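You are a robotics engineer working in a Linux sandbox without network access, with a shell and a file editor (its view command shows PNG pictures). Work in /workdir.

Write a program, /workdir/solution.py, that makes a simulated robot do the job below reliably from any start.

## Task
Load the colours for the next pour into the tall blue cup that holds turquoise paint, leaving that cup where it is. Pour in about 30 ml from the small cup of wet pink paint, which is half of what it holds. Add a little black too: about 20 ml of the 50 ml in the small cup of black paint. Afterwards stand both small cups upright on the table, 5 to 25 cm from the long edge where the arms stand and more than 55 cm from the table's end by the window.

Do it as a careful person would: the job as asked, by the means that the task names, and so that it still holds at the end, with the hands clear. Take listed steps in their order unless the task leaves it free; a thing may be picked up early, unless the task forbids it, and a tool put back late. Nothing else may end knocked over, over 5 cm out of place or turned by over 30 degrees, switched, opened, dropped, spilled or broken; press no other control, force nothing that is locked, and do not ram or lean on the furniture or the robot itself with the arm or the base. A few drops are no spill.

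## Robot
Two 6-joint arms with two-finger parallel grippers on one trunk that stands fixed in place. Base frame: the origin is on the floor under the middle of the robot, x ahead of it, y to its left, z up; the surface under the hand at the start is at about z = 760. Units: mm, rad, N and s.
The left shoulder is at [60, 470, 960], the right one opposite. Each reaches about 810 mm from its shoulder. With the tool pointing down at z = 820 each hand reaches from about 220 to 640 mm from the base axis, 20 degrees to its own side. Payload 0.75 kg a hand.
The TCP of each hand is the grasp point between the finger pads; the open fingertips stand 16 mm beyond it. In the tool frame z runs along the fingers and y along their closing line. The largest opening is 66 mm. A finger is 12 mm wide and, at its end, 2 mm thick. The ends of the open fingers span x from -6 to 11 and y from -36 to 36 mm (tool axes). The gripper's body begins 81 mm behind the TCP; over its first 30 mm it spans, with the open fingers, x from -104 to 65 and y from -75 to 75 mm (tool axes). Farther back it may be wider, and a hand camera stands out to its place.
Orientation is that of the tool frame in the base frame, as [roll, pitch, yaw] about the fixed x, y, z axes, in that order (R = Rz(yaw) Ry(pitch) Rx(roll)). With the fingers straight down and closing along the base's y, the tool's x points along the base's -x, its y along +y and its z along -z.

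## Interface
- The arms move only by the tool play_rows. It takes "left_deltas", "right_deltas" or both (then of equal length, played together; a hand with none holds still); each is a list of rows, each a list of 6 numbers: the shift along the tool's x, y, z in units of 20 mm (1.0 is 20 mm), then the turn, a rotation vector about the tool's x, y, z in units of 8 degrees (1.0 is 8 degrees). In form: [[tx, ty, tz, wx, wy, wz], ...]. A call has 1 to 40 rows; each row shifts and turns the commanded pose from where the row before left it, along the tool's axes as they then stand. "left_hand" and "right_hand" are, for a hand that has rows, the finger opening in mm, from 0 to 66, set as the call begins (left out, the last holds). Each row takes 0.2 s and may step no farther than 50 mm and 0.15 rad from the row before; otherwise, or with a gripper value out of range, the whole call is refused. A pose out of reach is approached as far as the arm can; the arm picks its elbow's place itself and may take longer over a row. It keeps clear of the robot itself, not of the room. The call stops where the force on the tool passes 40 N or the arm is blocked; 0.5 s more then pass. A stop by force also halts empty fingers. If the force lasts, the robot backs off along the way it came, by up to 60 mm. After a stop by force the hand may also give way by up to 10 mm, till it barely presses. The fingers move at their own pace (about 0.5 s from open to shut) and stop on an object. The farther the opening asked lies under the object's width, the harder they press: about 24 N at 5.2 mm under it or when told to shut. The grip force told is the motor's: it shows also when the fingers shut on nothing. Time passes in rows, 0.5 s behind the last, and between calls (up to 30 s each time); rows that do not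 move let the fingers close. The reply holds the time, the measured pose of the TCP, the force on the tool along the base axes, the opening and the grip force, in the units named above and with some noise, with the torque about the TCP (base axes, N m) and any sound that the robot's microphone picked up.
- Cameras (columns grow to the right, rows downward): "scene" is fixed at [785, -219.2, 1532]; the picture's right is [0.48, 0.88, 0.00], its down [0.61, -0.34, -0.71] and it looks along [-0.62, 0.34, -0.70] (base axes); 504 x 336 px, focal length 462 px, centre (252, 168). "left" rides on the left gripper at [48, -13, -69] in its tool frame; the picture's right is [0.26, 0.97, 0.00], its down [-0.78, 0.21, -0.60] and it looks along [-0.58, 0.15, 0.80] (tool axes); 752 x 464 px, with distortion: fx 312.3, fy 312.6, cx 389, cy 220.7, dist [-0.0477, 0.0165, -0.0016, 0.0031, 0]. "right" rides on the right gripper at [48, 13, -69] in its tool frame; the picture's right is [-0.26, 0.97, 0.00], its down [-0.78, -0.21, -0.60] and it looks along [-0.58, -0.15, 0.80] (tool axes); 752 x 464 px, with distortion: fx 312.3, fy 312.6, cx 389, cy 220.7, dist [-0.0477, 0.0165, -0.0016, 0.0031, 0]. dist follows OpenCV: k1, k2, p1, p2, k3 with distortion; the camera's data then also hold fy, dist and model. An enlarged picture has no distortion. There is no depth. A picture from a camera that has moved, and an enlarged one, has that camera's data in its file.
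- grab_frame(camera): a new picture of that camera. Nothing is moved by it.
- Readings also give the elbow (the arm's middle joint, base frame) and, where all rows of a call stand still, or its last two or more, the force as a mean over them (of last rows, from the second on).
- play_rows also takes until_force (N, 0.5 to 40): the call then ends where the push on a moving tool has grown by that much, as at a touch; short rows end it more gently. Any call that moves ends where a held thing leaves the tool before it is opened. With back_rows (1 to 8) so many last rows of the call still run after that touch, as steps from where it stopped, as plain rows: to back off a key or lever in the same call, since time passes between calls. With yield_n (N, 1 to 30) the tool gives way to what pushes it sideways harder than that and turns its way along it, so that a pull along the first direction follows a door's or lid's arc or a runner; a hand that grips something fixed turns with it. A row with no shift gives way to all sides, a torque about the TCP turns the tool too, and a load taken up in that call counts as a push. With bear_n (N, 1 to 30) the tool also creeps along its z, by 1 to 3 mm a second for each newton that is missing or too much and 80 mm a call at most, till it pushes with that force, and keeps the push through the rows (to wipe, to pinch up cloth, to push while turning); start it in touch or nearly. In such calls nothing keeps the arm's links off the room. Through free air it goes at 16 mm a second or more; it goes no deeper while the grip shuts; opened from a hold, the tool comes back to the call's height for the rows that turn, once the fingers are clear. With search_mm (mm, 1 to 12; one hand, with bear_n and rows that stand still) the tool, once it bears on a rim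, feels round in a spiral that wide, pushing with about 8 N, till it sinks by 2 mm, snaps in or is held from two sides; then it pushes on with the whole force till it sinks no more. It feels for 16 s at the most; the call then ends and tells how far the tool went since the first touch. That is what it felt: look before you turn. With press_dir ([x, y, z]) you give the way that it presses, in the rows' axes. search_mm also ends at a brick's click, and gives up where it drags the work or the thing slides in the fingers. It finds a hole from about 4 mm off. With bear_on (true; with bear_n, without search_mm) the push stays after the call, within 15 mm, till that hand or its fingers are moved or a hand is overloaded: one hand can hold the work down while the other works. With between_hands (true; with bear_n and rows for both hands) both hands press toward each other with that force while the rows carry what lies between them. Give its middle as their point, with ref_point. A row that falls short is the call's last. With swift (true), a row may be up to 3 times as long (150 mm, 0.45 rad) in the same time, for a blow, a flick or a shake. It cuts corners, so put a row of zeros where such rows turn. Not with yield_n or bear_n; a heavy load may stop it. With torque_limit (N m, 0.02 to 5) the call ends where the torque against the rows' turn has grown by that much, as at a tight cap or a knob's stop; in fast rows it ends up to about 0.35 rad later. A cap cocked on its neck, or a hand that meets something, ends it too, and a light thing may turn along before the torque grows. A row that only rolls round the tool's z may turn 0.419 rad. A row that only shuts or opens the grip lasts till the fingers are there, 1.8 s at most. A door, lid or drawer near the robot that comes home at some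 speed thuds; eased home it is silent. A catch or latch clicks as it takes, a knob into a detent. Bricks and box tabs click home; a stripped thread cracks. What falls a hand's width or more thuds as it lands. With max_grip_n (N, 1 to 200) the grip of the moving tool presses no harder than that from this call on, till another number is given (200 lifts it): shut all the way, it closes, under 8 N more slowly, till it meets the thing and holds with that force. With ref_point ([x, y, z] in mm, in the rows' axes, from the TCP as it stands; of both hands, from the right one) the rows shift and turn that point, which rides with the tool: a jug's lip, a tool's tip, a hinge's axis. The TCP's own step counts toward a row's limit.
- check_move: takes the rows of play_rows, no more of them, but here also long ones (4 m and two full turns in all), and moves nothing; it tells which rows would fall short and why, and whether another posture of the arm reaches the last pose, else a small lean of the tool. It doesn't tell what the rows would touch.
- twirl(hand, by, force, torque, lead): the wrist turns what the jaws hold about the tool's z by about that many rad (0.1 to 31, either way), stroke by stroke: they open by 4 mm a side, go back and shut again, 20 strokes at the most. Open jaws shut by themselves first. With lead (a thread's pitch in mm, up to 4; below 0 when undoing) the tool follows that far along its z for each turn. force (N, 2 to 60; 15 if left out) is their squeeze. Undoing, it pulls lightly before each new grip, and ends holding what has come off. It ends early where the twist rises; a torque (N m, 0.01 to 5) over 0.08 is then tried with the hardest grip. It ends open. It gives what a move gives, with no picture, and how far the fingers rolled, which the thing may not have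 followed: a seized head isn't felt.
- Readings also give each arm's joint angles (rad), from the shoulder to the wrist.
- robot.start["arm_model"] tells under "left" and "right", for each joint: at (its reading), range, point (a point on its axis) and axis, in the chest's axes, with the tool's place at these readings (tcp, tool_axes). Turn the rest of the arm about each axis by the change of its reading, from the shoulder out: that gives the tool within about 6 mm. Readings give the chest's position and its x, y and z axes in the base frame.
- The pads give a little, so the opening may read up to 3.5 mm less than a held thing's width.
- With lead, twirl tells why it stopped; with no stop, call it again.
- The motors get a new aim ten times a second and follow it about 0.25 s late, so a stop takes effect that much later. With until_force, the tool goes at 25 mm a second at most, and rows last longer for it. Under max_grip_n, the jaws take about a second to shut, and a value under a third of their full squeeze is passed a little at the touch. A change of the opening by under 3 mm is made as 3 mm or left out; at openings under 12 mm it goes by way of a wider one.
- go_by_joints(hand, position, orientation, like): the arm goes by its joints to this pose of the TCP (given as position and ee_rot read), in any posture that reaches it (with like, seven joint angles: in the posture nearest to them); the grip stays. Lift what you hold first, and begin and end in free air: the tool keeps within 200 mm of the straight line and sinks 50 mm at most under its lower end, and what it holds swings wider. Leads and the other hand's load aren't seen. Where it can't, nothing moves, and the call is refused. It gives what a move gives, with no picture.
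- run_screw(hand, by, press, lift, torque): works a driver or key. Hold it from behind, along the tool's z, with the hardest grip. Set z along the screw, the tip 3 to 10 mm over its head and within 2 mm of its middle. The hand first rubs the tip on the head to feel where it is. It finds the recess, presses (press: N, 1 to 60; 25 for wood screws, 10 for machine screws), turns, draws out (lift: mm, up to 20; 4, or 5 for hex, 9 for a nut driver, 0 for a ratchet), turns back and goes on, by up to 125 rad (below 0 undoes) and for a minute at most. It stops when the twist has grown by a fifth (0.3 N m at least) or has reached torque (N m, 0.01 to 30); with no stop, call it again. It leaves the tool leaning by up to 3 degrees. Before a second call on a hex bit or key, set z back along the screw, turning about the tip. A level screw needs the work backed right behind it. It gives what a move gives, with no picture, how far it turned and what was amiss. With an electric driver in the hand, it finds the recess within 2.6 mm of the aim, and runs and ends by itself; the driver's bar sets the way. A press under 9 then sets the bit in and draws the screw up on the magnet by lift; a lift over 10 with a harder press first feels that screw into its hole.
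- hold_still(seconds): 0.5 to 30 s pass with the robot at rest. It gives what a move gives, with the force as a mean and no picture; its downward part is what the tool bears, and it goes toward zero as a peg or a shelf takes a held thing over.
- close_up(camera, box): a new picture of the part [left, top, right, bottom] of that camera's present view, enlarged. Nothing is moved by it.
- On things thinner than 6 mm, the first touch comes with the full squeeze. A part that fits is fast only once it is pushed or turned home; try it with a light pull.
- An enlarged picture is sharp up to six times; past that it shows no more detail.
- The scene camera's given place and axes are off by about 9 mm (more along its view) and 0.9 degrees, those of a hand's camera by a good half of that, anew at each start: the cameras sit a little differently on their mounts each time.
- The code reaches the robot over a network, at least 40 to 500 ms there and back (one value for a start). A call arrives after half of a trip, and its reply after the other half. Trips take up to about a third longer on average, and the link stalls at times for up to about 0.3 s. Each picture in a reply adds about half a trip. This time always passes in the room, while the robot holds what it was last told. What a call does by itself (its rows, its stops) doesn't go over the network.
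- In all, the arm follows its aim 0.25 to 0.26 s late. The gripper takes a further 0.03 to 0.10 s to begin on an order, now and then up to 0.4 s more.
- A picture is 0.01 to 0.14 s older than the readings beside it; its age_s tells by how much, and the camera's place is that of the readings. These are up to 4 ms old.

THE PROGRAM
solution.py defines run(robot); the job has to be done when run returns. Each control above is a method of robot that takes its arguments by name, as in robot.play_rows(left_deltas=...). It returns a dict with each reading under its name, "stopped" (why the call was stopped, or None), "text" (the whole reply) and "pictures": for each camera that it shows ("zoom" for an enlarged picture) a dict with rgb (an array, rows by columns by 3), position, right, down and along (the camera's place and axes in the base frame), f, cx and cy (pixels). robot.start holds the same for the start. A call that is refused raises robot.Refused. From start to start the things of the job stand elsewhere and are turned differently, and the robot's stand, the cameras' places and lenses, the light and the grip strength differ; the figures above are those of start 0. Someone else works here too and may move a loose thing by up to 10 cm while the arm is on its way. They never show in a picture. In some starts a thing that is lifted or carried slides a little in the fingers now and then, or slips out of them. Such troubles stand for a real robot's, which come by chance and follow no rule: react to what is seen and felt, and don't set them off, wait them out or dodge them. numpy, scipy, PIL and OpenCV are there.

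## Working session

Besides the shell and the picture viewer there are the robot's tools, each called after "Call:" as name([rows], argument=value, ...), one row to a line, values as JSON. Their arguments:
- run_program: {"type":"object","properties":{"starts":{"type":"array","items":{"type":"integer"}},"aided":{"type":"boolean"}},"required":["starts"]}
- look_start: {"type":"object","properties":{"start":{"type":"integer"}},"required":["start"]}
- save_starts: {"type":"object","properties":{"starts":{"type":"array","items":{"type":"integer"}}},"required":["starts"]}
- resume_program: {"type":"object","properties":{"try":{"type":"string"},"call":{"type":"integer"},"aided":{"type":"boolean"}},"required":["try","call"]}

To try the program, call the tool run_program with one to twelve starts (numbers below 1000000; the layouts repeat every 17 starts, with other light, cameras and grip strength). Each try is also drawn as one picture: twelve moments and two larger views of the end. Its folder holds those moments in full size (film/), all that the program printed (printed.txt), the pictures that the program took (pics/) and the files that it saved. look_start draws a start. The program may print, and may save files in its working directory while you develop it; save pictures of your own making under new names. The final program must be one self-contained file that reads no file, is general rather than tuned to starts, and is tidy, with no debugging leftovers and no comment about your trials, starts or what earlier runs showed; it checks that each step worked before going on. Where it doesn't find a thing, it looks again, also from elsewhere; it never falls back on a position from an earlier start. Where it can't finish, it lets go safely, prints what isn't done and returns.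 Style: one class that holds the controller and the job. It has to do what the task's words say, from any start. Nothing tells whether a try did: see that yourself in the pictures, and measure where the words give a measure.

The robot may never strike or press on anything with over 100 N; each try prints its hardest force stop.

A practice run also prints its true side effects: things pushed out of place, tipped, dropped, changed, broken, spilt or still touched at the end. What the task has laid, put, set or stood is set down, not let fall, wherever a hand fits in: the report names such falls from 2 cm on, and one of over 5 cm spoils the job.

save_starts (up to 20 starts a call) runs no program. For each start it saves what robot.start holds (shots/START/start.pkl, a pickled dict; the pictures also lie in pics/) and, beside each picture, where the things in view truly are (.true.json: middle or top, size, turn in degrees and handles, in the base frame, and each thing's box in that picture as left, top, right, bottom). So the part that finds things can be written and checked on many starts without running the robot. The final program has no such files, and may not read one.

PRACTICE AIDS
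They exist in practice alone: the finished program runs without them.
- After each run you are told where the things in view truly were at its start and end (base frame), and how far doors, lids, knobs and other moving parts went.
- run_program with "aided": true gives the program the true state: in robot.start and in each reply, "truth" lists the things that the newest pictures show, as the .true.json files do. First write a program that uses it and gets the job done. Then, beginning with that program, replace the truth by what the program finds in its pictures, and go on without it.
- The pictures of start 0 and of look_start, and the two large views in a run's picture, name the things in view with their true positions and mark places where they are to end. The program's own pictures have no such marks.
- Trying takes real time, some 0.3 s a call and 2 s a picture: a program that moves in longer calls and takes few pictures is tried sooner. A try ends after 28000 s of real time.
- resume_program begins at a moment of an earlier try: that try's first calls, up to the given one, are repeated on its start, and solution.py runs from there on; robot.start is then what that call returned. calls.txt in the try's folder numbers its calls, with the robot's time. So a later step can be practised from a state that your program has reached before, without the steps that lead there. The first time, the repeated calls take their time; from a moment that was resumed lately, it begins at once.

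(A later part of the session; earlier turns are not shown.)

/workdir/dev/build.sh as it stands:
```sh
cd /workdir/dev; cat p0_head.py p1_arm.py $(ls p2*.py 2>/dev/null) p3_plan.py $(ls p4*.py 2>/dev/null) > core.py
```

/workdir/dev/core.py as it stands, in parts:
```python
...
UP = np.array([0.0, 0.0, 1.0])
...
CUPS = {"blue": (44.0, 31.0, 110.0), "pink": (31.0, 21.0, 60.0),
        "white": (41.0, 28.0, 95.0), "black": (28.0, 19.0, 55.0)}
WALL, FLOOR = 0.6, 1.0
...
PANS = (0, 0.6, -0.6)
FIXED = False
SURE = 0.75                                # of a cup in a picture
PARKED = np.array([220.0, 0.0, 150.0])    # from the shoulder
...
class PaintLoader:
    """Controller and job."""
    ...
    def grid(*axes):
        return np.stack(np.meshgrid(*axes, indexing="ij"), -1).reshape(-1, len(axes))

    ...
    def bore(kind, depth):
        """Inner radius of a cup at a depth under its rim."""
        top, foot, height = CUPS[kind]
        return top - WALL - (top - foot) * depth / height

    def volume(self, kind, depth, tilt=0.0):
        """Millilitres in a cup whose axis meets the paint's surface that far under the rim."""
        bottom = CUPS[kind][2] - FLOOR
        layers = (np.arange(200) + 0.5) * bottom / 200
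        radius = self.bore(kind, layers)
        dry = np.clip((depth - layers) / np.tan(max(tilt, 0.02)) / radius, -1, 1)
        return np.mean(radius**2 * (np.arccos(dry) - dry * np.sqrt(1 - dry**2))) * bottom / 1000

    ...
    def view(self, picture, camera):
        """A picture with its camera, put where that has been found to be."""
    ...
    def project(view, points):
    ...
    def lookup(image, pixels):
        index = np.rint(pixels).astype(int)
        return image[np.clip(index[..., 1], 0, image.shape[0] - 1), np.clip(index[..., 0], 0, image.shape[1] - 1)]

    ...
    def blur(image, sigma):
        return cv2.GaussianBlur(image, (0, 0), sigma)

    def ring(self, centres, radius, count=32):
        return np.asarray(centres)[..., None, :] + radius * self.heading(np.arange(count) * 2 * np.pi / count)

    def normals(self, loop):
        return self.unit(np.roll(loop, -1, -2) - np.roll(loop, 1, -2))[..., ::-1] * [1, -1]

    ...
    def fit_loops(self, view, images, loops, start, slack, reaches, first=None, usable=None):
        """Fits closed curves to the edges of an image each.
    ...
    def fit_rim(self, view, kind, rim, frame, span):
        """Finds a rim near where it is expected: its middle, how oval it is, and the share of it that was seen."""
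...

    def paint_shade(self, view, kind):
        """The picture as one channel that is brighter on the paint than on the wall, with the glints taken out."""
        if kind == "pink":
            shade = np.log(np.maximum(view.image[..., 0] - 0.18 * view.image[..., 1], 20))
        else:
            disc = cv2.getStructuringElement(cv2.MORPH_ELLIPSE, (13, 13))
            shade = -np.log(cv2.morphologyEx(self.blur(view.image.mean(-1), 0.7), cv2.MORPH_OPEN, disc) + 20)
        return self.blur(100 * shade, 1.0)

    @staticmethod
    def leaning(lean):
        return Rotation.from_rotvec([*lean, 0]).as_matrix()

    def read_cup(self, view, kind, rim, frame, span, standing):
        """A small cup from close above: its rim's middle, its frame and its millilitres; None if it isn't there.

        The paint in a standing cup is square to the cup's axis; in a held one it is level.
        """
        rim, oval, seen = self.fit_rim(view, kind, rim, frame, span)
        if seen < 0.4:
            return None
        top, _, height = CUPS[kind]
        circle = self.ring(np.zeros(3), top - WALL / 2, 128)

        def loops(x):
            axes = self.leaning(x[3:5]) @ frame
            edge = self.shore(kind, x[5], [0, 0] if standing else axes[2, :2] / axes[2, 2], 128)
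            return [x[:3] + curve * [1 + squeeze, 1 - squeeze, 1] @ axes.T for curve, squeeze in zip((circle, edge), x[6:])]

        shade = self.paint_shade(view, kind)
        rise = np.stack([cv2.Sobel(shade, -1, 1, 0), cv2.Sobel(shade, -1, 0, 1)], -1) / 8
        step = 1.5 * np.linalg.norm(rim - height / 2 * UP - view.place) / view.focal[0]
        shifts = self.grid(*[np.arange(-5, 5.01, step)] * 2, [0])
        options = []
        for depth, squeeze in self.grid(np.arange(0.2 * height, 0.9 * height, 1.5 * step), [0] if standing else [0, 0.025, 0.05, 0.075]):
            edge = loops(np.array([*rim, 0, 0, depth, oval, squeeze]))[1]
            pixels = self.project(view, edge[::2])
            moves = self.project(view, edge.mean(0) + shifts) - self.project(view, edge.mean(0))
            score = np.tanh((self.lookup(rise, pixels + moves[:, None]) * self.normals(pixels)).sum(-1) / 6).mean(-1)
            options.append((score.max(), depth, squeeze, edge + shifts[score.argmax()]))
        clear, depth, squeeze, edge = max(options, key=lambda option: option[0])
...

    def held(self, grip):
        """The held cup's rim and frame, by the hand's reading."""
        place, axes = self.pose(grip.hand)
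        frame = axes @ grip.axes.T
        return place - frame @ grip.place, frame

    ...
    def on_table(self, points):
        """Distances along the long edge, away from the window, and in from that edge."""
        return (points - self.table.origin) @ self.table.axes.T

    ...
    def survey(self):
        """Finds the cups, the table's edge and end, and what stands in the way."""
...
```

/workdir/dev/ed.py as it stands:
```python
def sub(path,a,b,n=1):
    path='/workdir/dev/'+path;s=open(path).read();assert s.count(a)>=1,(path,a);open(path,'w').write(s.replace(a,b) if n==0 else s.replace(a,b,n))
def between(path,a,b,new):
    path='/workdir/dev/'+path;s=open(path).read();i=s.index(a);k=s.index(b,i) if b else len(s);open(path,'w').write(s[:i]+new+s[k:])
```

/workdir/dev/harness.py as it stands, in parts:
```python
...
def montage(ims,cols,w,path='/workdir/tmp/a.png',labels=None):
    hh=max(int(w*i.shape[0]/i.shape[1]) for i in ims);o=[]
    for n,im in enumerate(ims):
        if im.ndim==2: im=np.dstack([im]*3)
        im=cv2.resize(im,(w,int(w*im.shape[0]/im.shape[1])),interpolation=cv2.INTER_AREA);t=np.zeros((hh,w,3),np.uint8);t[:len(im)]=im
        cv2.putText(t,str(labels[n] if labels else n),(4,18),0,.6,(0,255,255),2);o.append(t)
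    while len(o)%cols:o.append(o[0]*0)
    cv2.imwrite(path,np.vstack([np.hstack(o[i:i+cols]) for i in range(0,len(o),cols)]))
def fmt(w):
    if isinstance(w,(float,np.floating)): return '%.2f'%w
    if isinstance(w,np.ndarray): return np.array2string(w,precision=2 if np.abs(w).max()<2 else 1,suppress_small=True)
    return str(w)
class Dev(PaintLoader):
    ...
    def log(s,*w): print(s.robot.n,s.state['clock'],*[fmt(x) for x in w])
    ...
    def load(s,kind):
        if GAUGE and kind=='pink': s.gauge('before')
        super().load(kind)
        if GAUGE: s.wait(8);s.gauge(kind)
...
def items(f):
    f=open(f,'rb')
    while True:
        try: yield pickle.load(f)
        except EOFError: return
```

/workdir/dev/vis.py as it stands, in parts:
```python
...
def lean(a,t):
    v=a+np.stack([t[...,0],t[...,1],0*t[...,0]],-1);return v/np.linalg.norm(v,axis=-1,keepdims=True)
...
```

View /workdir/tmp/a.png

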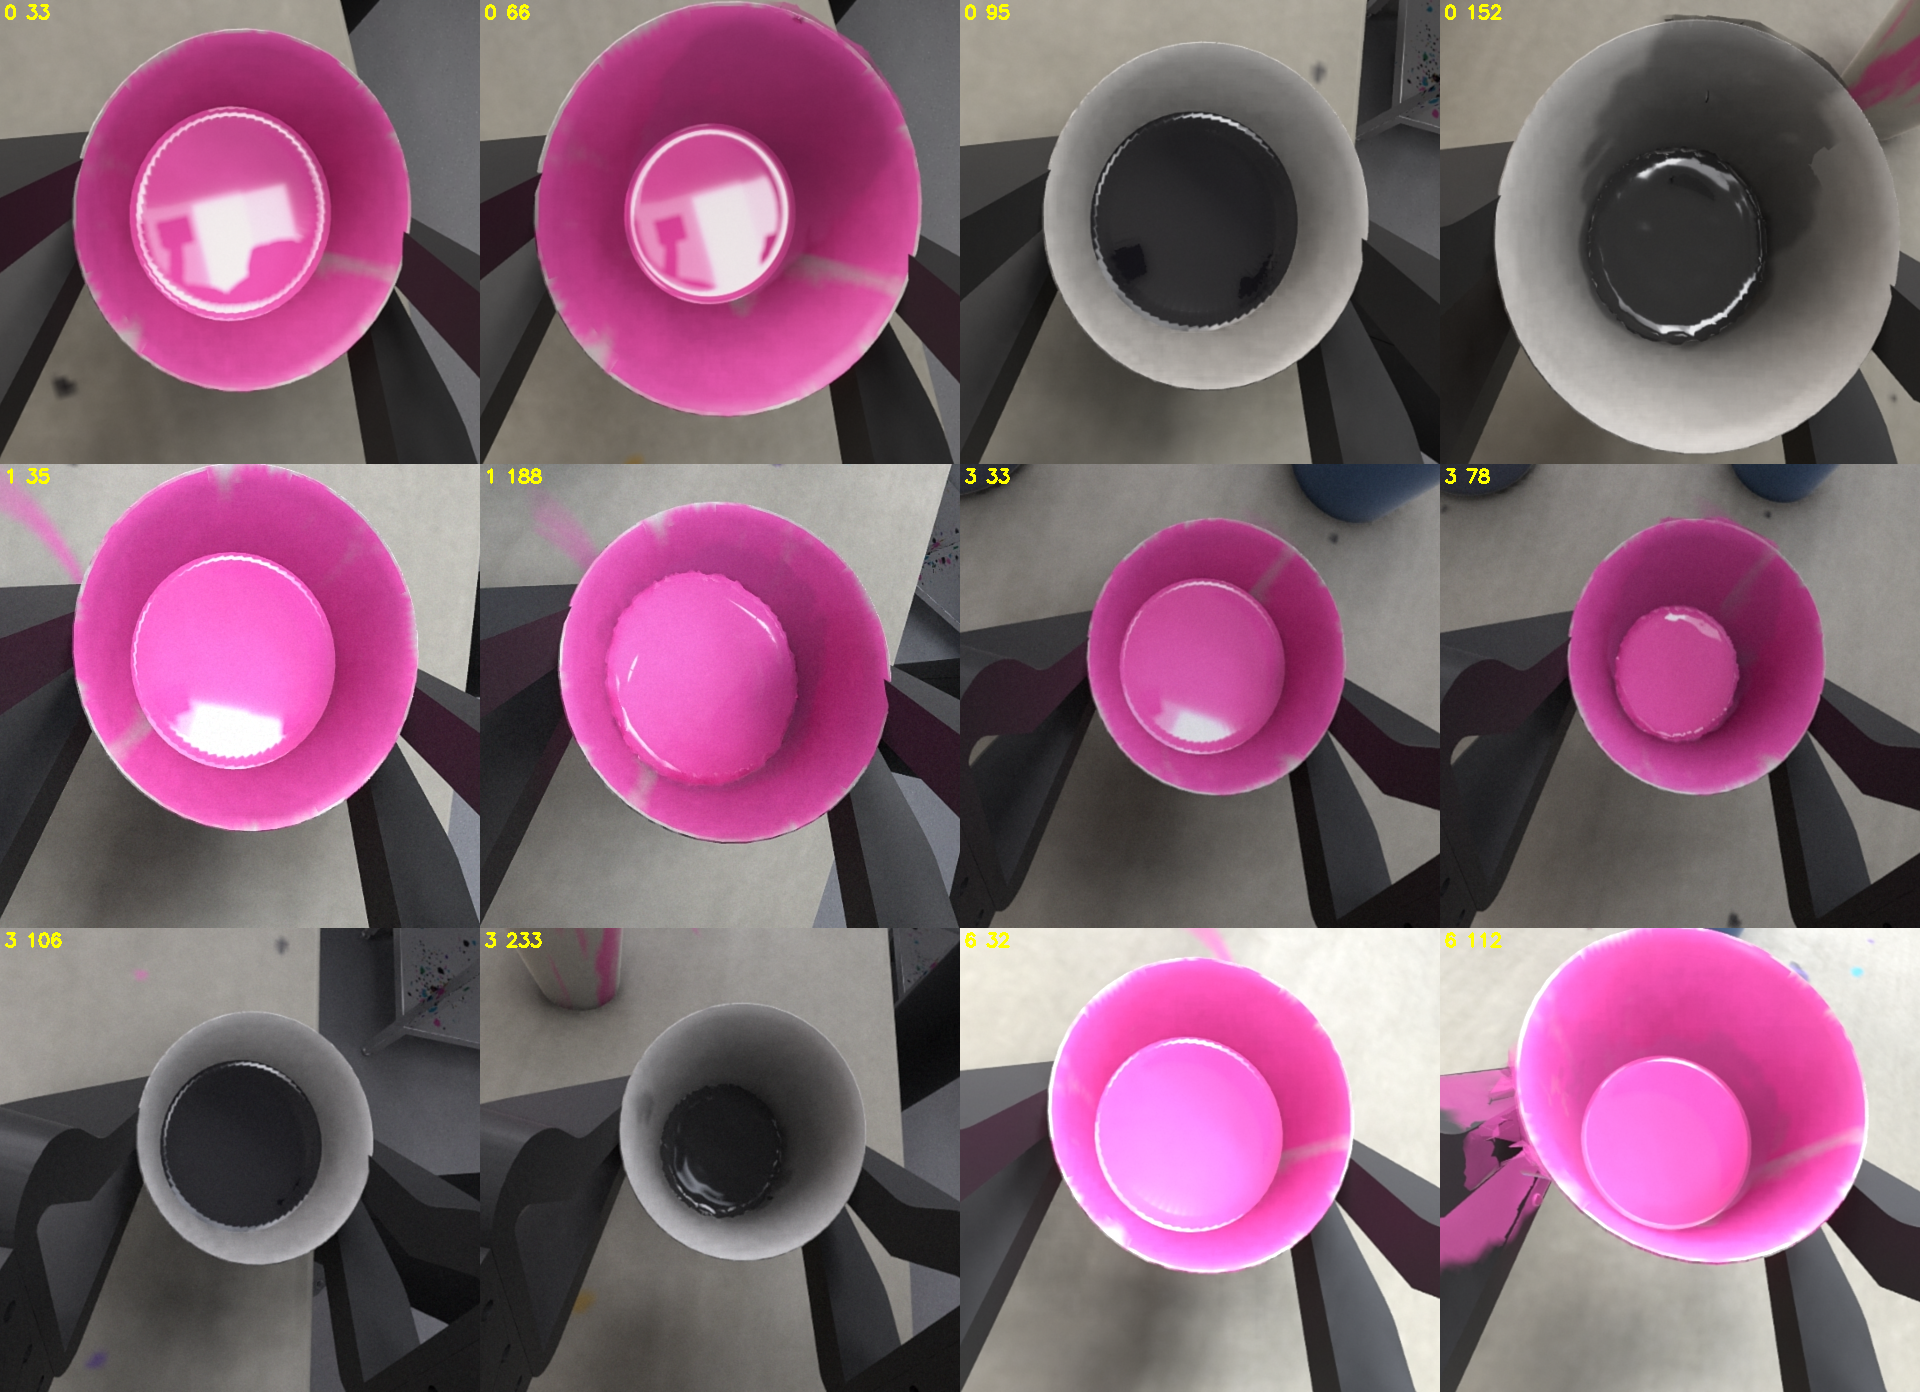

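```bash
cd /workdir/dev; cp core.py ../old/core_011.py; python3 - <<'E'
from ed import *
between('p2b_cups.py','    def paint_shade','    def held(','''    def paint_shade(self, view, kind):
        """The picture as one channel that is brighter on the paint than on the wall, with the glints taken out."""
        disc = cv2.getStructuringElement(cv2.MORPH_ELLIPSE, (15, 15))
        matt = cv2.morphologyEx(self.blur(view.image.mean(-1), 0.7), cv2.MORPH_OPEN, disc)
        shade = np.log(matt + 20)
        if kind == "pink":
            shade = SHADE * shade + (1 - SHADE) * np.log(np.maximum(view.image[..., 0] - 0.18 * view.image[..., 1], 20))
        return self.blur(100 * shade * (1 if kind == "pink" else -1), 1.0)

    @staticmethod
    def leaning(lean):
        return Rotation.from_rotvec([*lean, 0]).as_matrix()

    def read_cup(self, view, kind, rim, frame, span, standing):
        """A small cup from close above: its rim's middle, its frame and its millilitres; None if it isn't there.

        A held cup is squeezed oval, which looks much like a lean. So only the line from its rim's middle to
        the paint's is taken to tell how it leans.
        """
        rim, oval, seen = self.fit_rim(view, kind, rim, frame, span)
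        if seen < 0.4:
            return None
        top, _, height = CUPS[kind]
        circle = self.ring(np.zeros(3), top - WALL / 2, 128)

        def loops(x):
            axes = self.leaning(x[3:5]) @ frame
            plane = axes if standing else frame
            edge = self.ring(np.zeros(3), self.bore(kind, x[5]), 128)
            return [x[:3] + circle * [1 + x[6], 1 - x[6], 1] @ plane.T,
                    x[:3] - x[5] * axes[:, 2] + edge * [1 + x[7], 1 - x[7], 1] @ plane.T]

        shade = self.paint_shade(view, kind)
        rise = np.stack([cv2.Sobel(shade, -1, 1, 0), cv2.Sobel(shade, -1, 0, 1)], -1) / 8
        step = 1.5 * np.linalg.norm(rim - height / 2 * UP - view.place) / view.focal[0]
        shifts = self.grid(*[np.arange(-6, 6.01, step)] * 2, [0])
        options = []
        for depth, squeeze in self.grid(np.arange(0.2 * height, 0.9 * height, 1.5 * step), [0] if standing else [0, 0.025, 0.05]):
            edge = loops(np.array([*rim, 0, 0, depth, oval, squeeze]))[1]
            pixels = self.project(view, edge[::2])
            moves = self.project(view, edge.mean(0) + shifts) - self.project(view, edge.mean(0))
            score = np.tanh((self.lookup(rise, pixels + moves[:, None]) * self.normals(pixels)).sum(-1) / 4).mean(-1)
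            options.append((score.max(), depth, squeeze, edge + shifts[score.argmax()]))
        clear, depth, squeeze, edge = max(options, key=lambda option: option[0])
        ovals, give = ([0, 0], 1e-4) if standing else ([oval, squeeze], 0.02)
        start = np.array([*rim, 0, 0, depth, *ovals])
        values, hits = self.fit_loops(view, [self.blur(view.image, 1.0), shade], loops, start,
                                      np.array([5, 5, 5, 0.1, 0.1, 3, give, give]), (4, 3, 2.5),
                                      [loops([*rim, 0, 0, depth, oval, 0])[0], edge])
        self.debug = loops(values), [o[:2] for o in options], hits, values
        return SimpleNamespace(rim=values[:3], frame=self.leaning(values[3:5]) @ frame, sure=clear,
                               paint=self.volume(kind, values[5]))

''')
sub('p0_head.py','FIXED = False','FIXED = False\nSHADE = 0.5')
E
sh build.sh; cat > ../tmp/v2.py <<'E'
import sys;sys.path.insert(0,'/workdir/dev')
from harness import *
import core
from multiprocessing import Pool
cv2.setNumThreads(1)
j=PaintLoader(SimpleNamespace(start=pickle.load(open('/workdir/shots/0/start.pkl','rb'))))
def one(a):
    run,c=a;n,v,kind,rim,fr,span,standing,tr=c;v.image=v.image.astype(np.float32);o=f'{run[-12:]} {n} {kind} {"S" if standing else "H"} tilt {tr and tr[1]} '
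    for sh in (0,.5,1) if kind=='pink' else (1,):
        core.SHADE=sh;r=j.read_cup(v,kind,rim,fr,span,standing)
        if r is None: o+='| none';continue
        x=j.debug[3];o+='| %.1f s%.2f h%.2f '%(r.paint,r.sure,j.debug[2][1])
    if r: o+='lean %s ov %s'%(fmt(np.degrees(x[3:5]@fr[:2,:2])),fmt(x[6:]))
    return o
A=[(run,c) for a in sys.argv[1:] for run in sorted(glob.glob(f'/workdir/runs/{a}')) for c in items(run+'/cups.pkl')]
with Pool(2) as p:
    for o in p.imap(one,A): print(o)
E
cd ..; time python3 tmp/v2.py '011*' | cut -c5-
```

```text
1_start0 27 pink S tilt 0 | 55.0 s0.88 h0.99 | 58.5 s0.86 h1.00 | 51.2 s0.87 h0.90 lean [ 1.3 -7.1] ov [-0. -0.]
1_start0 31 pink S tilt 0 | 60.1 s0.90 h1.00 | 60.2 s0.93 h1.00 | 60.2 s0.95 h1.00 lean [-0.14  0.14] ov [-0.  0.]
1_start0 33 pink H tilt 0 | 59.3 s0.95 h1.00 | 59.4 s0.95 h1.00 | 59.4 s0.95 h1.00 lean [ 0.49 -0.05] ov [0.03 0.03]
1_start0 35 pink H tilt 0 | 59.4 s0.94 h1.00 | 59.4 s0.95 h1.00 | 59.5 s0.96 h1.00 lean [0.47 0.02] ov [0.03 0.03]
1_start0 37 pink H tilt 1 | 59.3 s0.93 h1.00 | 59.4 s0.94 h1.00 | 59.4 s0.95 h1.00 lean [0.48 0.24] ov [0.03 0.03]
1_start0 43 pink H tilt 0 | 57.1 s0.88 h0.99 | 57.0 s0.87 h0.98 | 56.9 s0.85 h0.98 lean [-0.17 -0.53] ov [0.03 0.03]
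1_start0 51 pink H tilt 2 | 41.9 s0.90 h1.00 | 41.9 s0.88 h1.00 | 42.0 s0.86 h1.00 lean [ 0.58 -0.4 ] ov [0.03 0.03]
1_start0 55 pink H tilt 2 | 38.5 s0.88 h0.99 | 38.5 s0.83 h1.00 | 37.2 s0.77 h0.91 lean [ 1.28 -0.81] ov [0.03 0.04]
1_start0 63 pink H tilt 2 | 29.6 s0.83 h0.94 | 27.7 s0.79 h0.94 | 27.5 s0.76 h0.91 lean [ 1.6  -0.74] ov [0.03 0.04]
1_start0 66 pink H tilt 2 | 32.4 s0.95 h1.00 | 32.4 s0.95 h1.00 | 32.5 s0.93 h1.00 lean [ 0.77 -0.29] ov [0.03 0.03]
1_start0 72 pink S tilt 0 | 32.8 s0.96 h1.00 | 32.9 s0.95 h1.00 | 33.1 s0.94 h1.00 lean [ 0.92 -0.32] ov [-0. -0.]
1_start0 87 black S tilt 0 | 43.3 s0.99 h1.00 lean [-4.  -5.7] ov [-0. -0.]
1_start0 93 black S tilt 0 | 49.9 s0.88 h0.86 lean [0.1 3.4] ov [-0.  0.]
1_start0 95 black H tilt 0 | 48.6 s0.92 h0.88 lean [0.01 0.65] ov [0.02 0.01]
1_start0 97 black H tilt 10 | 49.0 s0.97 h0.89 lean [ 2.5 -4.9] ov [0.04 0.03]
1_start0 99 black H tilt 10 | 49.0 s0.97 h0.88 lean [ 2.5 -4.3] ov [0.04 0.03]
1_start0 105 black H tilt 9 | 47.3 s0.80 h0.80 lean [-0.43  0.98] ov [0.04 0.02]
1_start0 113 black H tilt 5 | 37.3 s0.82 h0.89 lean [-1.15  1.91] ov [0.01 0.02]
1_start0 117 black H tilt 9 | 36.6 s0.73 h0.86 lean [0.05 0.01] ov [0.05 0.02]
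1_start0 125 black H tilt 10 | 36.6 s0.73 h0.81 lean [ 0.69 -0.77] ov [0.04 0.02]
1_start0 129 black H tilt 10 | 36.8 s0.87 h0.96 lean [ 0.45 -0.33] ov [0.04 0.02]
1_start0 137 black H tilt 9 | 33.2 s0.79 h0.80 lean [ 0.86 -0.82] ov [0.04 0.02]
1_start0 141 black H tilt 9 | 32.8 s0.84 h0.90 lean [ 0.61 -0.29] ov [0.04 0.02]
1_start0 149 black H tilt 9 | 29.7 s0.82 h0.90 lean [ 0.62 -0.99] ov [0.04 0.02]
1_start0 152 black H tilt 8 | 30.1 s0.74 h0.90 lean [0.66 0.16] ov [0.04 0.02]
1_start0 157 black S tilt 0 | 32.5 s0.93 h0.99 lean [0.  9.8] ov [-0. -0.]
1_start1 27 pink S tilt 0 | 58.2 s0.87 h1.00 | 58.9 s0.87 h1.00 | 59.3 s0.85 h1.00 lean [-2.2 -0.9] ov [-0.  0.]
1_start1 33 pink S tilt 0 | 60.5 s0.89 h1.00 | 60.6 s0.89 h1.00 | 60.7 s0.94 h1.00 lean [0.26 1.08] ov [-0. -0.]
1_start1 35 pink H tilt 0 | 59.7 s0.79 h1.00 | 59.7 s0.88 h1.00 | 59.8 s0.93 h1.00 lean [0.12 0.71] ov [0.02 0.02]
1_start1 37 pink H tilt 6 | 59.9 s0.89 h1.00 | 60.0 s0.92 h1.00 | 60.1 s0.93 h1.00 lean [ 1.3 -3.7] ov [0.03 0.04]
1_start1 39 pink H tilt 10 | 59.6 s0.84 h1.00 | 59.7 s0.89 h1.00 | 59.8 s0.91 h1.00 lean [-6.4  1.9] ov [-0.01  0.  ]
1_start1 48 pink H tilt 20 | 53.1 s0.59 h0.57 | 53.1 s0.58 h0.62 | 53.0 s0.55 h0.63 lean [-2.  -2.7] ov [-0.06 -0.01]
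1_start1 53 pink S tilt 0 | 54.3 s0.84 h0.82 | 54.0 s0.85 h0.83 | 53.8 s0.86 h0.84 lean [-0.7 -2.9] ov [-0. -0.]
1_start1 62 pink S tilt 0 | 51.8 s0.83 h0.92 | 51.3 s0.86 h0.93 | 51.1 s0.87 h0.95 lean [-2.5 -4.4] ov [-0. -0.]
1_start1 68 pink S tilt 0 | 58.6 s0.86 h0.96 | 58.6 s0.85 h0.97 | 58.5 s0.85 h0.98 lean [-2.  5.] ov [-0.  0.]
1_start1 70 pink H tilt 0 | 58.2 s0.89 h0.96 | 58.1 s0.87 h0.94 | 57.8 s0.85 h0.91 lean [-1.8  3.3] ov [0.02 0.01]
1_start1 72 pink H tilt 16 | 57.1 s0.76 h0.75 | 57.0 s0.77 h0.76 | 57.0 s0.77 h0.78 lean [ 1.  -2.6] ov [0.05 0.02]
1_start1 74 pink H tilt 4 | 56.5 s0.77 h0.90 | 56.4 s0.76 h0.92 | 55.1 s0.77 h0.81 lean [-0.58  0.65] ov [0. 0.]
1_start1 83 pink H tilt 14 | 57.4 s0.80 h0.99 | 57.4 s0.80 h0.99 | 57.3 s0.80 h0.99 lean [-0.5  -1.46] ov [0.03 0.02]
1_start1 88 pink S tilt 0 | 54.8 s0.81 h0.87 | 54.7 s0.82 h0.89 | 54.6 s0.84 h0.88 lean [-0.1  2.1] ov [-0. -0.]
1_start1 97 pink S tilt 0 | 53.9 s0.82 h0.91 | 53.5 s0.87 h0.95 | 53.3 s0.89 h0.96 lean [-1.8 -3.6] ov [-0. -0.]
1_start1 103 pink S tilt 0 | 58.3 s0.84 h0.98 | 58.2 s0.85 h0.98 | 58.1 s0.87 h0.98 lean [-0.  3.] ov [-0. -0.]
1_start1 105 pink H tilt 0 | 57.4 s0.85 h0.97 | 57.3 s0.87 h0.96 | 57.3 s0.88 h0.98 lean [0.34 1.29] ov [0.01 0.02]
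1_start1 107 pink H tilt 8 | 57.3 s0.89 h0.97 | 57.3 s0.90 h0.98 | 57.2 s0.90 h0.97 lean [ 0.8 -3.8] ov [0.03 0.03]
1_start1 109 pink H tilt 5 | 57.3 s0.82 h0.98 | 57.2 s0.84 h0.98 | 57.2 s0.85 h0.98 lean [-2.6  2.1] ov [-0.01  0.01]
1_start1 118 pink H tilt 13 | 56.2 s0.72 h0.68 | 56.2 s0.74 h0.70 | 56.3 s0.76 h0.73 lean [-0.44 -0.81] ov [0.05 0.02]
1_start1 123 pink S tilt 0 | 55.1 s0.79 h0.83 | 54.0 s0.81 h0.93 | 53.6 s0.83 h0.94 lean [-1.37  0.45] ov [-0. -0.]
1_start1 132 pink S tilt 0 | 51.3 s0.83 h0.98 | 51.1 s0.86 h0.98 | 50.9 s0.89 h0.98 lean [-2.7 -4.4] ov [-0. -0.]
1_start1 138 pink S tilt 0 | 58.1 s0.88 h0.99 | 58.1 s0.88 h0.98 | 58.0 s0.87 h0.98 lean [-2.1  4.9] ov [-0.  0.]
1_start1 140 pink H tilt 0 | 57.5 s0.92 h0.95 | 57.6 s0.91 h0.98 | 57.6 s0.89 h0.98 lean [-0.33  1.96] ov [0.01 0.02]
1_start1 142 pink H tilt 10 | 56.2 s0.93 h0.99 | 56.1 s0.92 h1.00 | 56.1 s0.91 h0.98 lean [ 0.08 -0.13] ov [0.04 0.02]
1_start1 144 pink H tilt 4 | 57.2 s0.85 h1.00 | 57.2 s0.84 h1.00 | 57.4 s0.82 h1.00 lean [0.65 1.71] ov [0.01 0.01]
1_start1 153 pink H tilt 8 | 55.3 s0.84 h1.00 | 55.3 s0.85 h1.00 | 55.4 s0.85 h0.98 lean [-0.59  0.05] ov [0.03 0.01]
1_start1 158 pink S tilt 0 | 56.9 s0.81 h0.85 | 57.0 s0.82 h0.84 | 57.1 s0.81 h0.82 lean [-0.6  3.3] ov [-0.  0.]
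1_start1 167 pink S tilt 0 | 54.0 s0.83 h0.82 | 51.6 s0.85 h0.90 | 51.4 s0.87 h0.95 lean [-3.2 -3.9] ov [-0. -0.]
1_start1 173 pink S tilt 0 | 57.5 s0.91 h0.99 | 57.5 s0.90 h0.99 | 57.4 s0.87 h0.99 lean [-0.4  3.5] ov [-0. -0.]
1_start1 175 pink H tilt 0 | 57.9 s0.87 h0.95 | 57.9 s0.86 h0.97 | 57.9 s0.84 h0.96 lean [0.04 1.57] ov [0.01 0.02]
1_start1 177 pink H tilt 12 | 57.9 s0.86 h0.91 | 57.9 s0.87 h0.96 | 57.9 s0.87 h0.97 lean [ 0.5 -2.8] ov [0.03 0.02]
1_start1 179 pink H tilt 10 | 59.2 s0.79 h0.90 | 59.0 s0.78 h0.88 | 57.7 s0.82 h0.98 lean [2.6 1.1] ov [-0.01  0.02]
1_start1 188 pink H tilt 18 | 54.8 s0.56 h0.61 | 54.7 s0.53 h0.59 | 50.9 s0.54 h0.56 lean [-0.4 -2.6] ov [-0.05 -0.  ]
1_start1 193 pink S tilt 0 | 55.7 s0.79 h0.69 | 53.2 s0.83 h0.94 | 52.3 s0.85 h0.99 lean [-0.66 -1.45] ov [-0. -0.]
1_start3 27 pink S tilt 0 | 56.6 s0.77 h1.00 | 57.3 s0.73 h0.98 | 57.8 s0.69 h0.77 lean [-2.3  0.1] ov [-0.  0.]
1_start3 31 pink S tilt 0 | 59.2 s0.90 h1.00 | 59.4 s0.91 h1.00 | 59.5 s0.94 h1.00 lean [-0.6  2. ] ov [0. 0.]
1_start3 33 pink H tilt 0 | 58.8 s0.93 h1.00 | 58.9 s0.93 h1.00 | 59.1 s0.92 h1.00 lean [-0.08  1.23] ov [0.02 0.02]
1_start3 35 pink H tilt 5 | 58.7 s0.90 h1.00 | 58.8 s0.91 h1.00 | 59.0 s0.91 h1.00 lean [ 0.9 -2.2] ov [0.03 0.03]
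1_start3 37 pink H tilt 5 | 58.7 s0.86 h1.00 | 58.8 s0.89 h1.00 | 59.0 s0.92 h1.00 lean [ 1.1 -2.1] ov [0.03 0.03]
1_start3 43 pink H tilt 6 | 55.3 s0.88 h1.00 | 55.2 s0.85 h1.00 | 55.1 s0.81 h0.97 lean [-0.23 -0.84] ov [0.03 0.02]
1_start3 51 pink H tilt 5 | 44.6 s0.86 h1.00 | 44.8 s0.80 h0.98 | 42.1 s0.78 h0.87 lean [ 0.3 -2.9] ov [0.03 0.01]
1_start3 55 pink H tilt 5 | 45.1 s0.88 h1.00 | 44.9 s0.85 h0.95 | 44.7 s0.80 h0.91 lean [ 0.84 -1.56] ov [0.03 0.03]
1_start3 63 pink H tilt 5 | 37.0 s0.85 h1.00 | 37.2 s0.79 h0.98 | 34.7 s0.77 h0.92 lean [ 0.6 -2.7] ov [0.03 0.01]
1_start3 67 pink H tilt 5 | 36.1 s0.90 h0.98 | 36.0 s0.86 h0.93 | 33.7 s0.81 h0.94 lean [ 0.8 -2.8] ov [0.03 0.01]
1_start3 75 pink H tilt 5 | 24.3 s0.87 h0.96 | 24.2 s0.84 h0.97 | 24.0 s0.82 h0.95 lean [ 0.4 -2.8] ov [0.03 0.04]
1_start3 78 pink H tilt 5 | 26.2 s0.97 h0.98 | 26.3 s0.96 h1.00 | 26.3 s0.94 h0.98 lean [ 0.47 -1.53] ov [0.03 0.05]
1_start3 83 pink S tilt 0 | 23.6 s0.92 h1.00 | 23.4 s0.92 h1.00 | 23.3 s0.92 h1.00 lean [-1.06 -0.08] ov [-0. -0.]
1_start3 98 black S tilt 0 | 40.9 s0.98 h0.97 lean [-3.8 -5. ] ov [-0. -0.]
1_start3 104 black S tilt 0 | 50.3 s0.89 h0.84 lean [4.5 4.8] ov [ 0. -0.]
1_start3 106 black H tilt 0 | 47.5 s0.97 h0.91 lean [0.8  1.81] ov [0.02 0.01]
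1_start3 108 black H tilt 6 | 47.4 s0.98 h0.98 lean [-0.3 -2.7] ov [0.02 0.01]
1_start3 110 black H tilt 6 | 47.5 s0.99 h0.99 lean [-0.2 -2.1] ov [0.03 0.02]
1_start3 119 black H tilt 6 | 49.9 s0.86 h0.93 lean [ 0.   -1.09] ov [0.   0.02]
1_start3 126 black S tilt 0 | 51.4 s0.89 h0.90 lean [-4.   8.1] ov [-0.  0.]
1_start3 135 black S tilt 0 | 46.0 s0.95 h1.00 lean [-4.3 -2.9] ov [-0. -0.]
1_start3 142 black S tilt 0 | 46.2 s0.94 h0.98 lean [-1.   3.7] ov [0. 0.]
1_start3 144 black H tilt 0 | 48.4 s0.93 h0.98 lean [ 0.85 -0.94] ov [0.   0.02]
1_start3 146 black H tilt 3 | 46.2 s0.94 h0.98 lean [-2.4  3.7] ov [0.01 0.02]
1_start3 148 black H tilt 12 | 49.7 s0.92 h0.97 lean [ 0.5 -2.6] ov [0.04 0.04]
1_start3 154 black H tilt 11 | 47.7 s0.87 h0.94 lean [ 0.94 -0.8 ] ov [0.04 0.02]
1_start3 162 black H tilt 11 | 45.4 s0.85 h0.94 lean [ 1.24 -0.92] ov [0.04 0.02]
1_start3 166 black H tilt 11 | 44.8 s0.80 h0.86 lean [ 1.09 -1.22] ov [0.04 0.02]
1_start3 174 black H tilt 11 | 41.0 s0.78 h0.87 lean [ 1.91 -1.86] ov [0.04 0.02]
1_start3 178 black H tilt 11 | 40.7 s0.78 h0.85 lean [ 2.  -2.1] ov [0.04 0.03]
1_start3 186 black H tilt 11 | 40.5 s0.72 h0.77 lean [-1.27 -1.53] ov [ 0.04 -0.01]
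1_start3 190 black H tilt 12 | 41.0 s0.88 h1.00 lean [4.7 9.9] ov [-0.    0.02]
1_start3 198 black H tilt 24 | 36.8 s0.75 h0.84 lean [ 3.5 -1.7] ov [0.07 0.05]
1_start3 202 black H tilt 22 | 38.8 s0.76 h0.78 lean [ 4. -3.] ov [0.03 0.05]
1_start3 210 black H tilt 18 | 25.1 s0.77 h0.88 lean [-1.77  0.08] ov [0.   0.05]
1_start3 213 black H tilt 17 | 27.6 s0.82 h0.98 lean [-2.2  1.1] ov [0.01 0.01]
1_start3 218 black H tilt 17 | 26.8 s0.92 h0.90 lean [-4.3  1. ] ov [-0.    0.02]
1_start3 223 black H tilt 17 | 25.4 s0.90 h0.94 lean [-9.2 -4.9] ov [0.   0.02]
1_start3 228 black H tilt 14 | 26.1 s0.92 h0.98 lean [-4.1  0.5] ov [0.01 0.02]
1_start3 233 black H tilt 14 | 28.0 s0.90 h0.95 lean [0.3 3.5] ov [-0.    0.03]
1_start6 26 pink S tilt 0 | 58.8 s0.58 h0.63 | 58.9 s0.59 h0.65 | 59.0 s0.69 h0.73 lean [ 0.47 -1.36] ov [-0. -0.]
1_start6 30 pink S tilt 0 | 61.5 s0.37 h0.52 | 61.3 s0.63 h0.74 | 61.0 s0.86 h1.00 lean [-0.   2.4] ov [-0. -0.]
1_start6 32 pink H tilt 0 | 54.2 s0.39 h0.49 | 60.4 s0.57 h0.74 | 59.9 s0.82 h1.00 lean [0.34 1.35] ov [0.01 0.02]
1_start6 34 pink H tilt 0 | 58.5 s0.45 h0.61 | 60.2 s0.70 h0.81 | 59.9 s0.89 h1.00 lean [0.41 1.4 ] ov [0.01 0.02]
1_start6 36 pink H tilt 2 | 58.5 s0.44 h0.54 | 59.8 s0.64 h0.78 | 59.7 s0.87 h1.00 lean [-1.38  0.25] ov [0.01 0.02]
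1_start6 38 pink H tilt 2 | 58.7 s0.43 h0.52 | 59.8 s0.63 h0.79 | 59.7 s0.86 h1.00 lean [-1.45  0.24] ov [0.01 0.02]
1_start6 40 pink H tilt 2 | 59.9 s0.46 h0.58 | 60.1 s0.68 h0.79 | 60.1 s0.87 h1.00 lean [-1.17  0.  ] ov [0.01 0.02]
1_start6 42 pink H tilt 2 | 54.0 s0.40 h0.49 | 59.4 s0.62 h0.77 | 59.3 s0.87 h1.00 lean [-1.56  0.74] ov [0.01 0.02]
1_start6 44 pink H tilt 2 | 54.1 s0.40 h0.50 | 59.4 s0.61 h0.77 | 59.4 s0.86 h1.00 lean [-1.57  0.52] ov [0.01 0.02]
1_start6 46 pink H tilt 2 | 57.0 s0.43 h0.51 | 59.4 s0.67 h0.79 | 59.4 s0.89 h1.00 lean [-1.49  0.47] ov [0.01 0.02]
1_start6 51 pink H tilt 2 | 60.0 s0.49 h0.66 | 59.8 s0.70 h0.86 | 59.7 s0.89 h1.00 lean [-1.23  0.31] ov [0.01 0.02]
1_start6 56 pink S tilt 0 | 59.7 s0.54 h0.60 | 59.7 s0.57 h0.62 | 59.8 s0.63 h0.72 lean [0.23 1.71] ov [-0. -0.]
1_start6 65 pink S tilt 0 | 58.9 s0.58 h0.63 | 59.0 s0.59 h0.66 | 59.1 s0.70 h0.80 lean [ 0.48 -1.12] ov [-0.  0.]
1_start6 69 pink S tilt 0 | 61.5 s0.41 h0.62 | 61.4 s0.61 h0.77 | 61.1 s0.82 h1.00 lean [-0.1  2.8] ov [-0. -0.]
1_start6 71 pink H tilt 0 | 54.5 s0.39 h0.48 | 60.4 s0.56 h0.74 | 59.9 s0.82 h1.00 lean [0.45 1.57] ov [0.01 0.02]
1_start6 73 pink H tilt 0 | 58.5 s0.47 h0.62 | 60.2 s0.66 h0.85 | 59.9 s0.86 h1.00 lean [0.5  1.63] ov [0.01 0.02]
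1_start6 75 pink H tilt 2 | 59.8 s0.55 h0.67 | 59.7 s0.75 h0.88 | 59.7 s0.91 h1.00 lean [-1.32  0.52] ov [0.01 0.02]
1_start6 77 pink H tilt 2 | 56.9 s0.42 h0.48 | 59.5 s0.64 h0.76 | 59.4 s0.87 h1.00 lean [-1.31  1.04] ov [0.01 0.02]
1_start6 79 pink H tilt 2 | 57.6 s0.44 h0.51 | 59.5 s0.67 h0.80 | 59.4 s0.88 h1.00 lean [-1.23  0.99] ov [0.01 0.02]
1_start6 85 pink H tilt 5 | 58.1 s0.48 h0.62 | 58.0 s0.58 h0.66 | 56.1 s0.67 h0.82 lean [-0.4  -1.87] ov [-0.    0.01]
1_start6 93 pink H tilt 5 | 32.8 s0.82 h0.98 | 30.9 s0.72 h0.84 | 30.5 s0.75 h0.88 lean [-0.99 -0.8 ] ov [-0.    0.03]
1_start6 97 pink H tilt 5 | 34.4 s0.66 h0.77 | 32.4 s0.62 h0.72 | 31.7 s0.69 h0.89 lean [-1.26 -0.74] ov [-0.    0.03]
1_start6 105 pink H tilt 10 | 34.6 s0.76 h0.93 | 32.4 s0.65 h0.77 | 32.0 s0.71 h0.82 lean [0.25 1.94] ov [-0.04  0.04]
1_start6 112 pink H tilt 1 | 37.6 s0.61 h0.73 | 37.4 s0.72 h0.79 | 37.2 s0.83 h0.99 lean [0.35 1.13] ov [-0.    0.02]
1_start6 117 pink S tilt 0 | 34.5 s0.78 h0.81 | 34.7 s0.78 h0.80 | 35.0 s0.78 h0.80 lean [-0.4  3.1] ov [-0.  0.]
real	1m39.188s
user	3m12.766s
sys	0m3.530s
```

```bash
cd /workdir; grep -h " arc " runs/011_start{0,3,1,6}/printed.txt | awk '{printf "%s:%s ",$1,$4}'; python3 - <<'E'
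import sys;sys.path.insert(0,'/workdir/dev')
from harness import *
ims=[];lab=[]
for st in (0,3,1,6):
    ns=[int(l.split()[0]) for l in open(f'runs/011_start{st}/printed.txt') if ' arc ' in l]
    for n in [ns[0],ns[len(ns)//2],ns[-1]]:
        ims.append(cv2.imread(f'runs/011_start{st}/fit{n:03d}.jpg'));lab.append(f'{st} {n}')
montage(ims,3,560,labels=lab)
E
```

```text
41:0.42 53:0.33 103:0.18 115:0.25 127:0.31 139:0.28 41:0.25 53:0.40 65:0.39 114:0.03 152:0.15 164:0.39 176:0.39 188:0.38 200:0.22 43:0.04 78:0.10 113:0.03 148:0.03 183:0.10 83:0.36 95:0.25 107:0.03 
```

View /workdir/tmp/a.png

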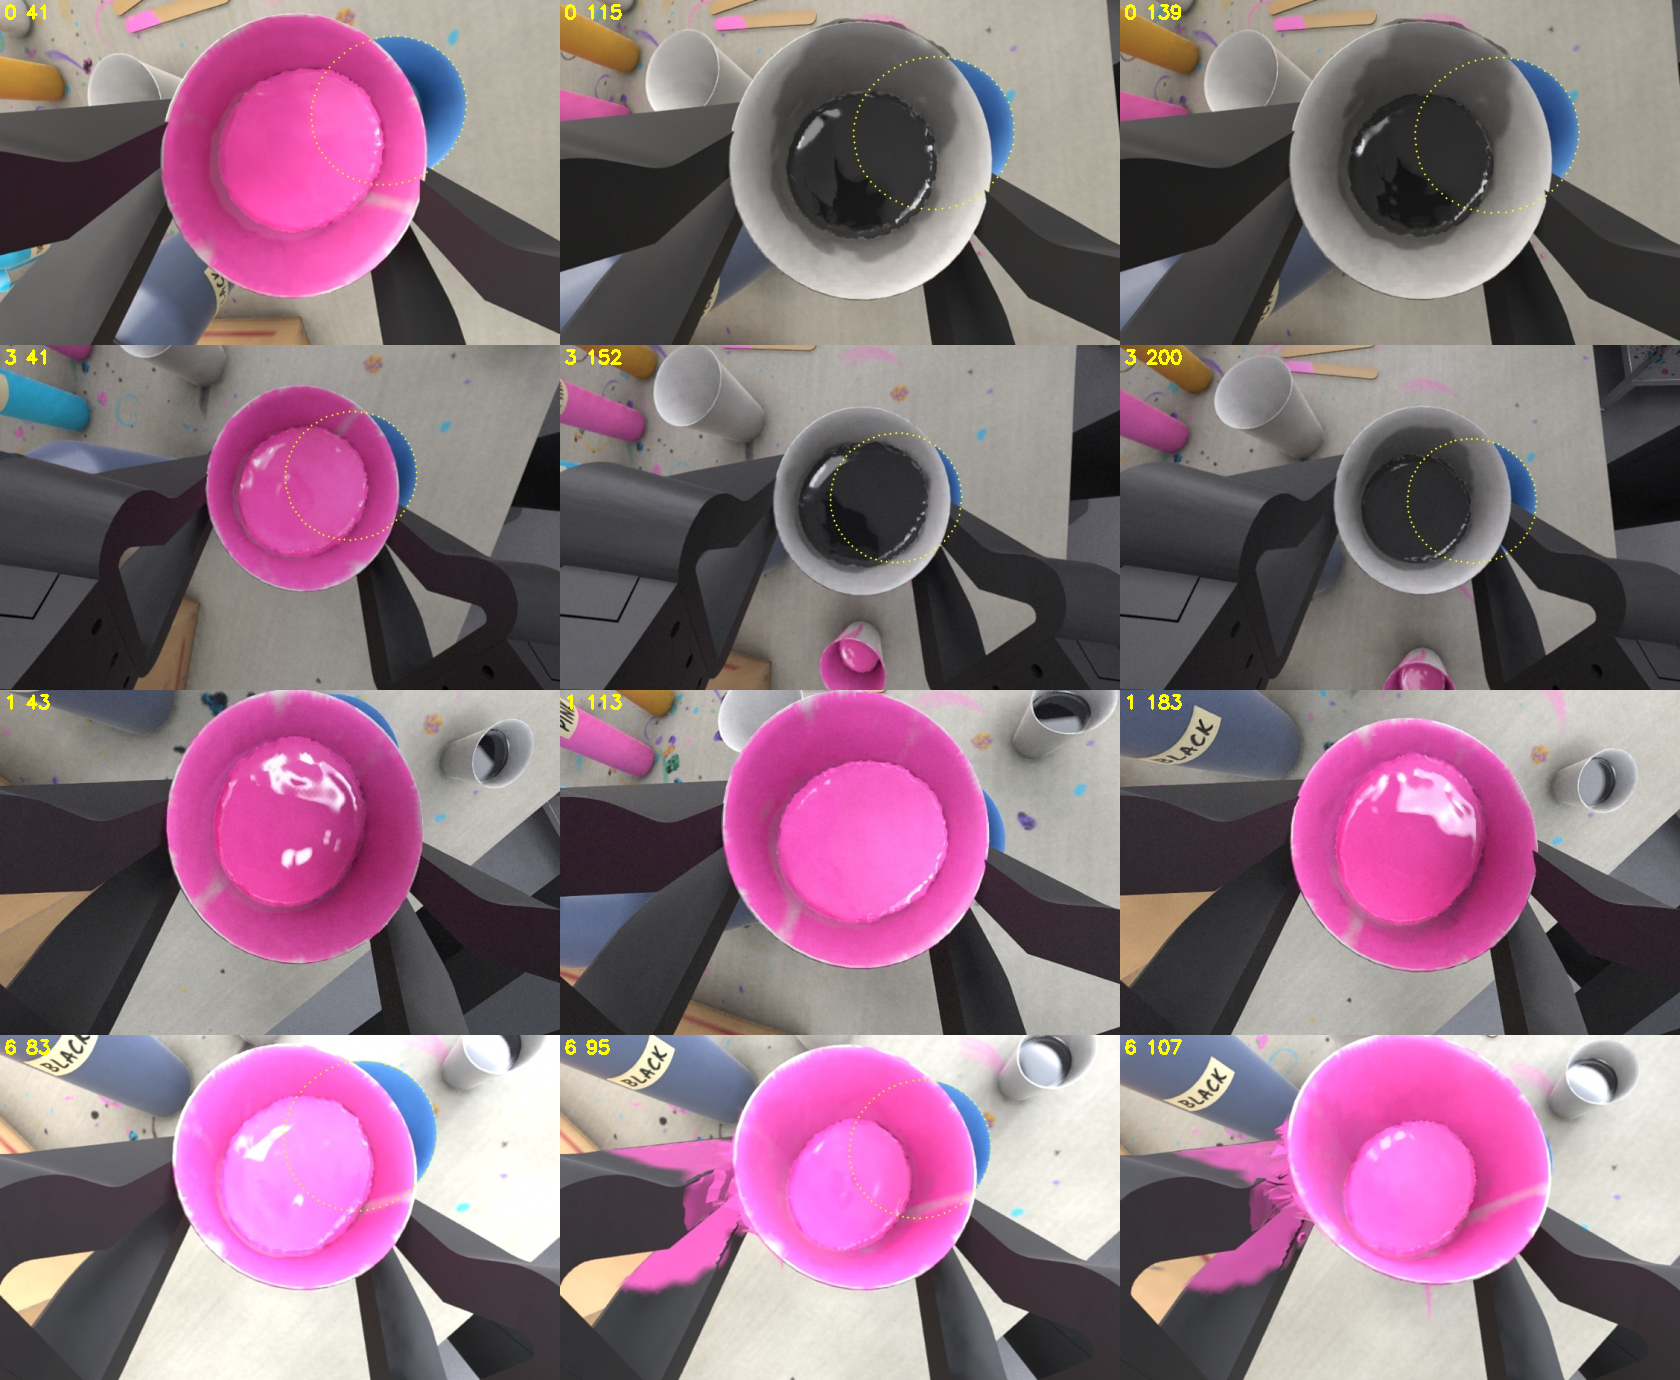

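```bash
cd /workdir; cat > solution.py <<'E'
import sys;sys.path.insert(0,'/workdir/dev')
import harness,core,pickle
def run(robot):
    j=harness.Dev(robot);j.survey()
    pickle.dump((j.table,j.rims,j.clutter,j.T),open('survey.pkl','wb'))
    print(j.table.end,{k:j.on_table(r).round() for k,r in j.rims.items()})
E
```

```text
(no output)
```

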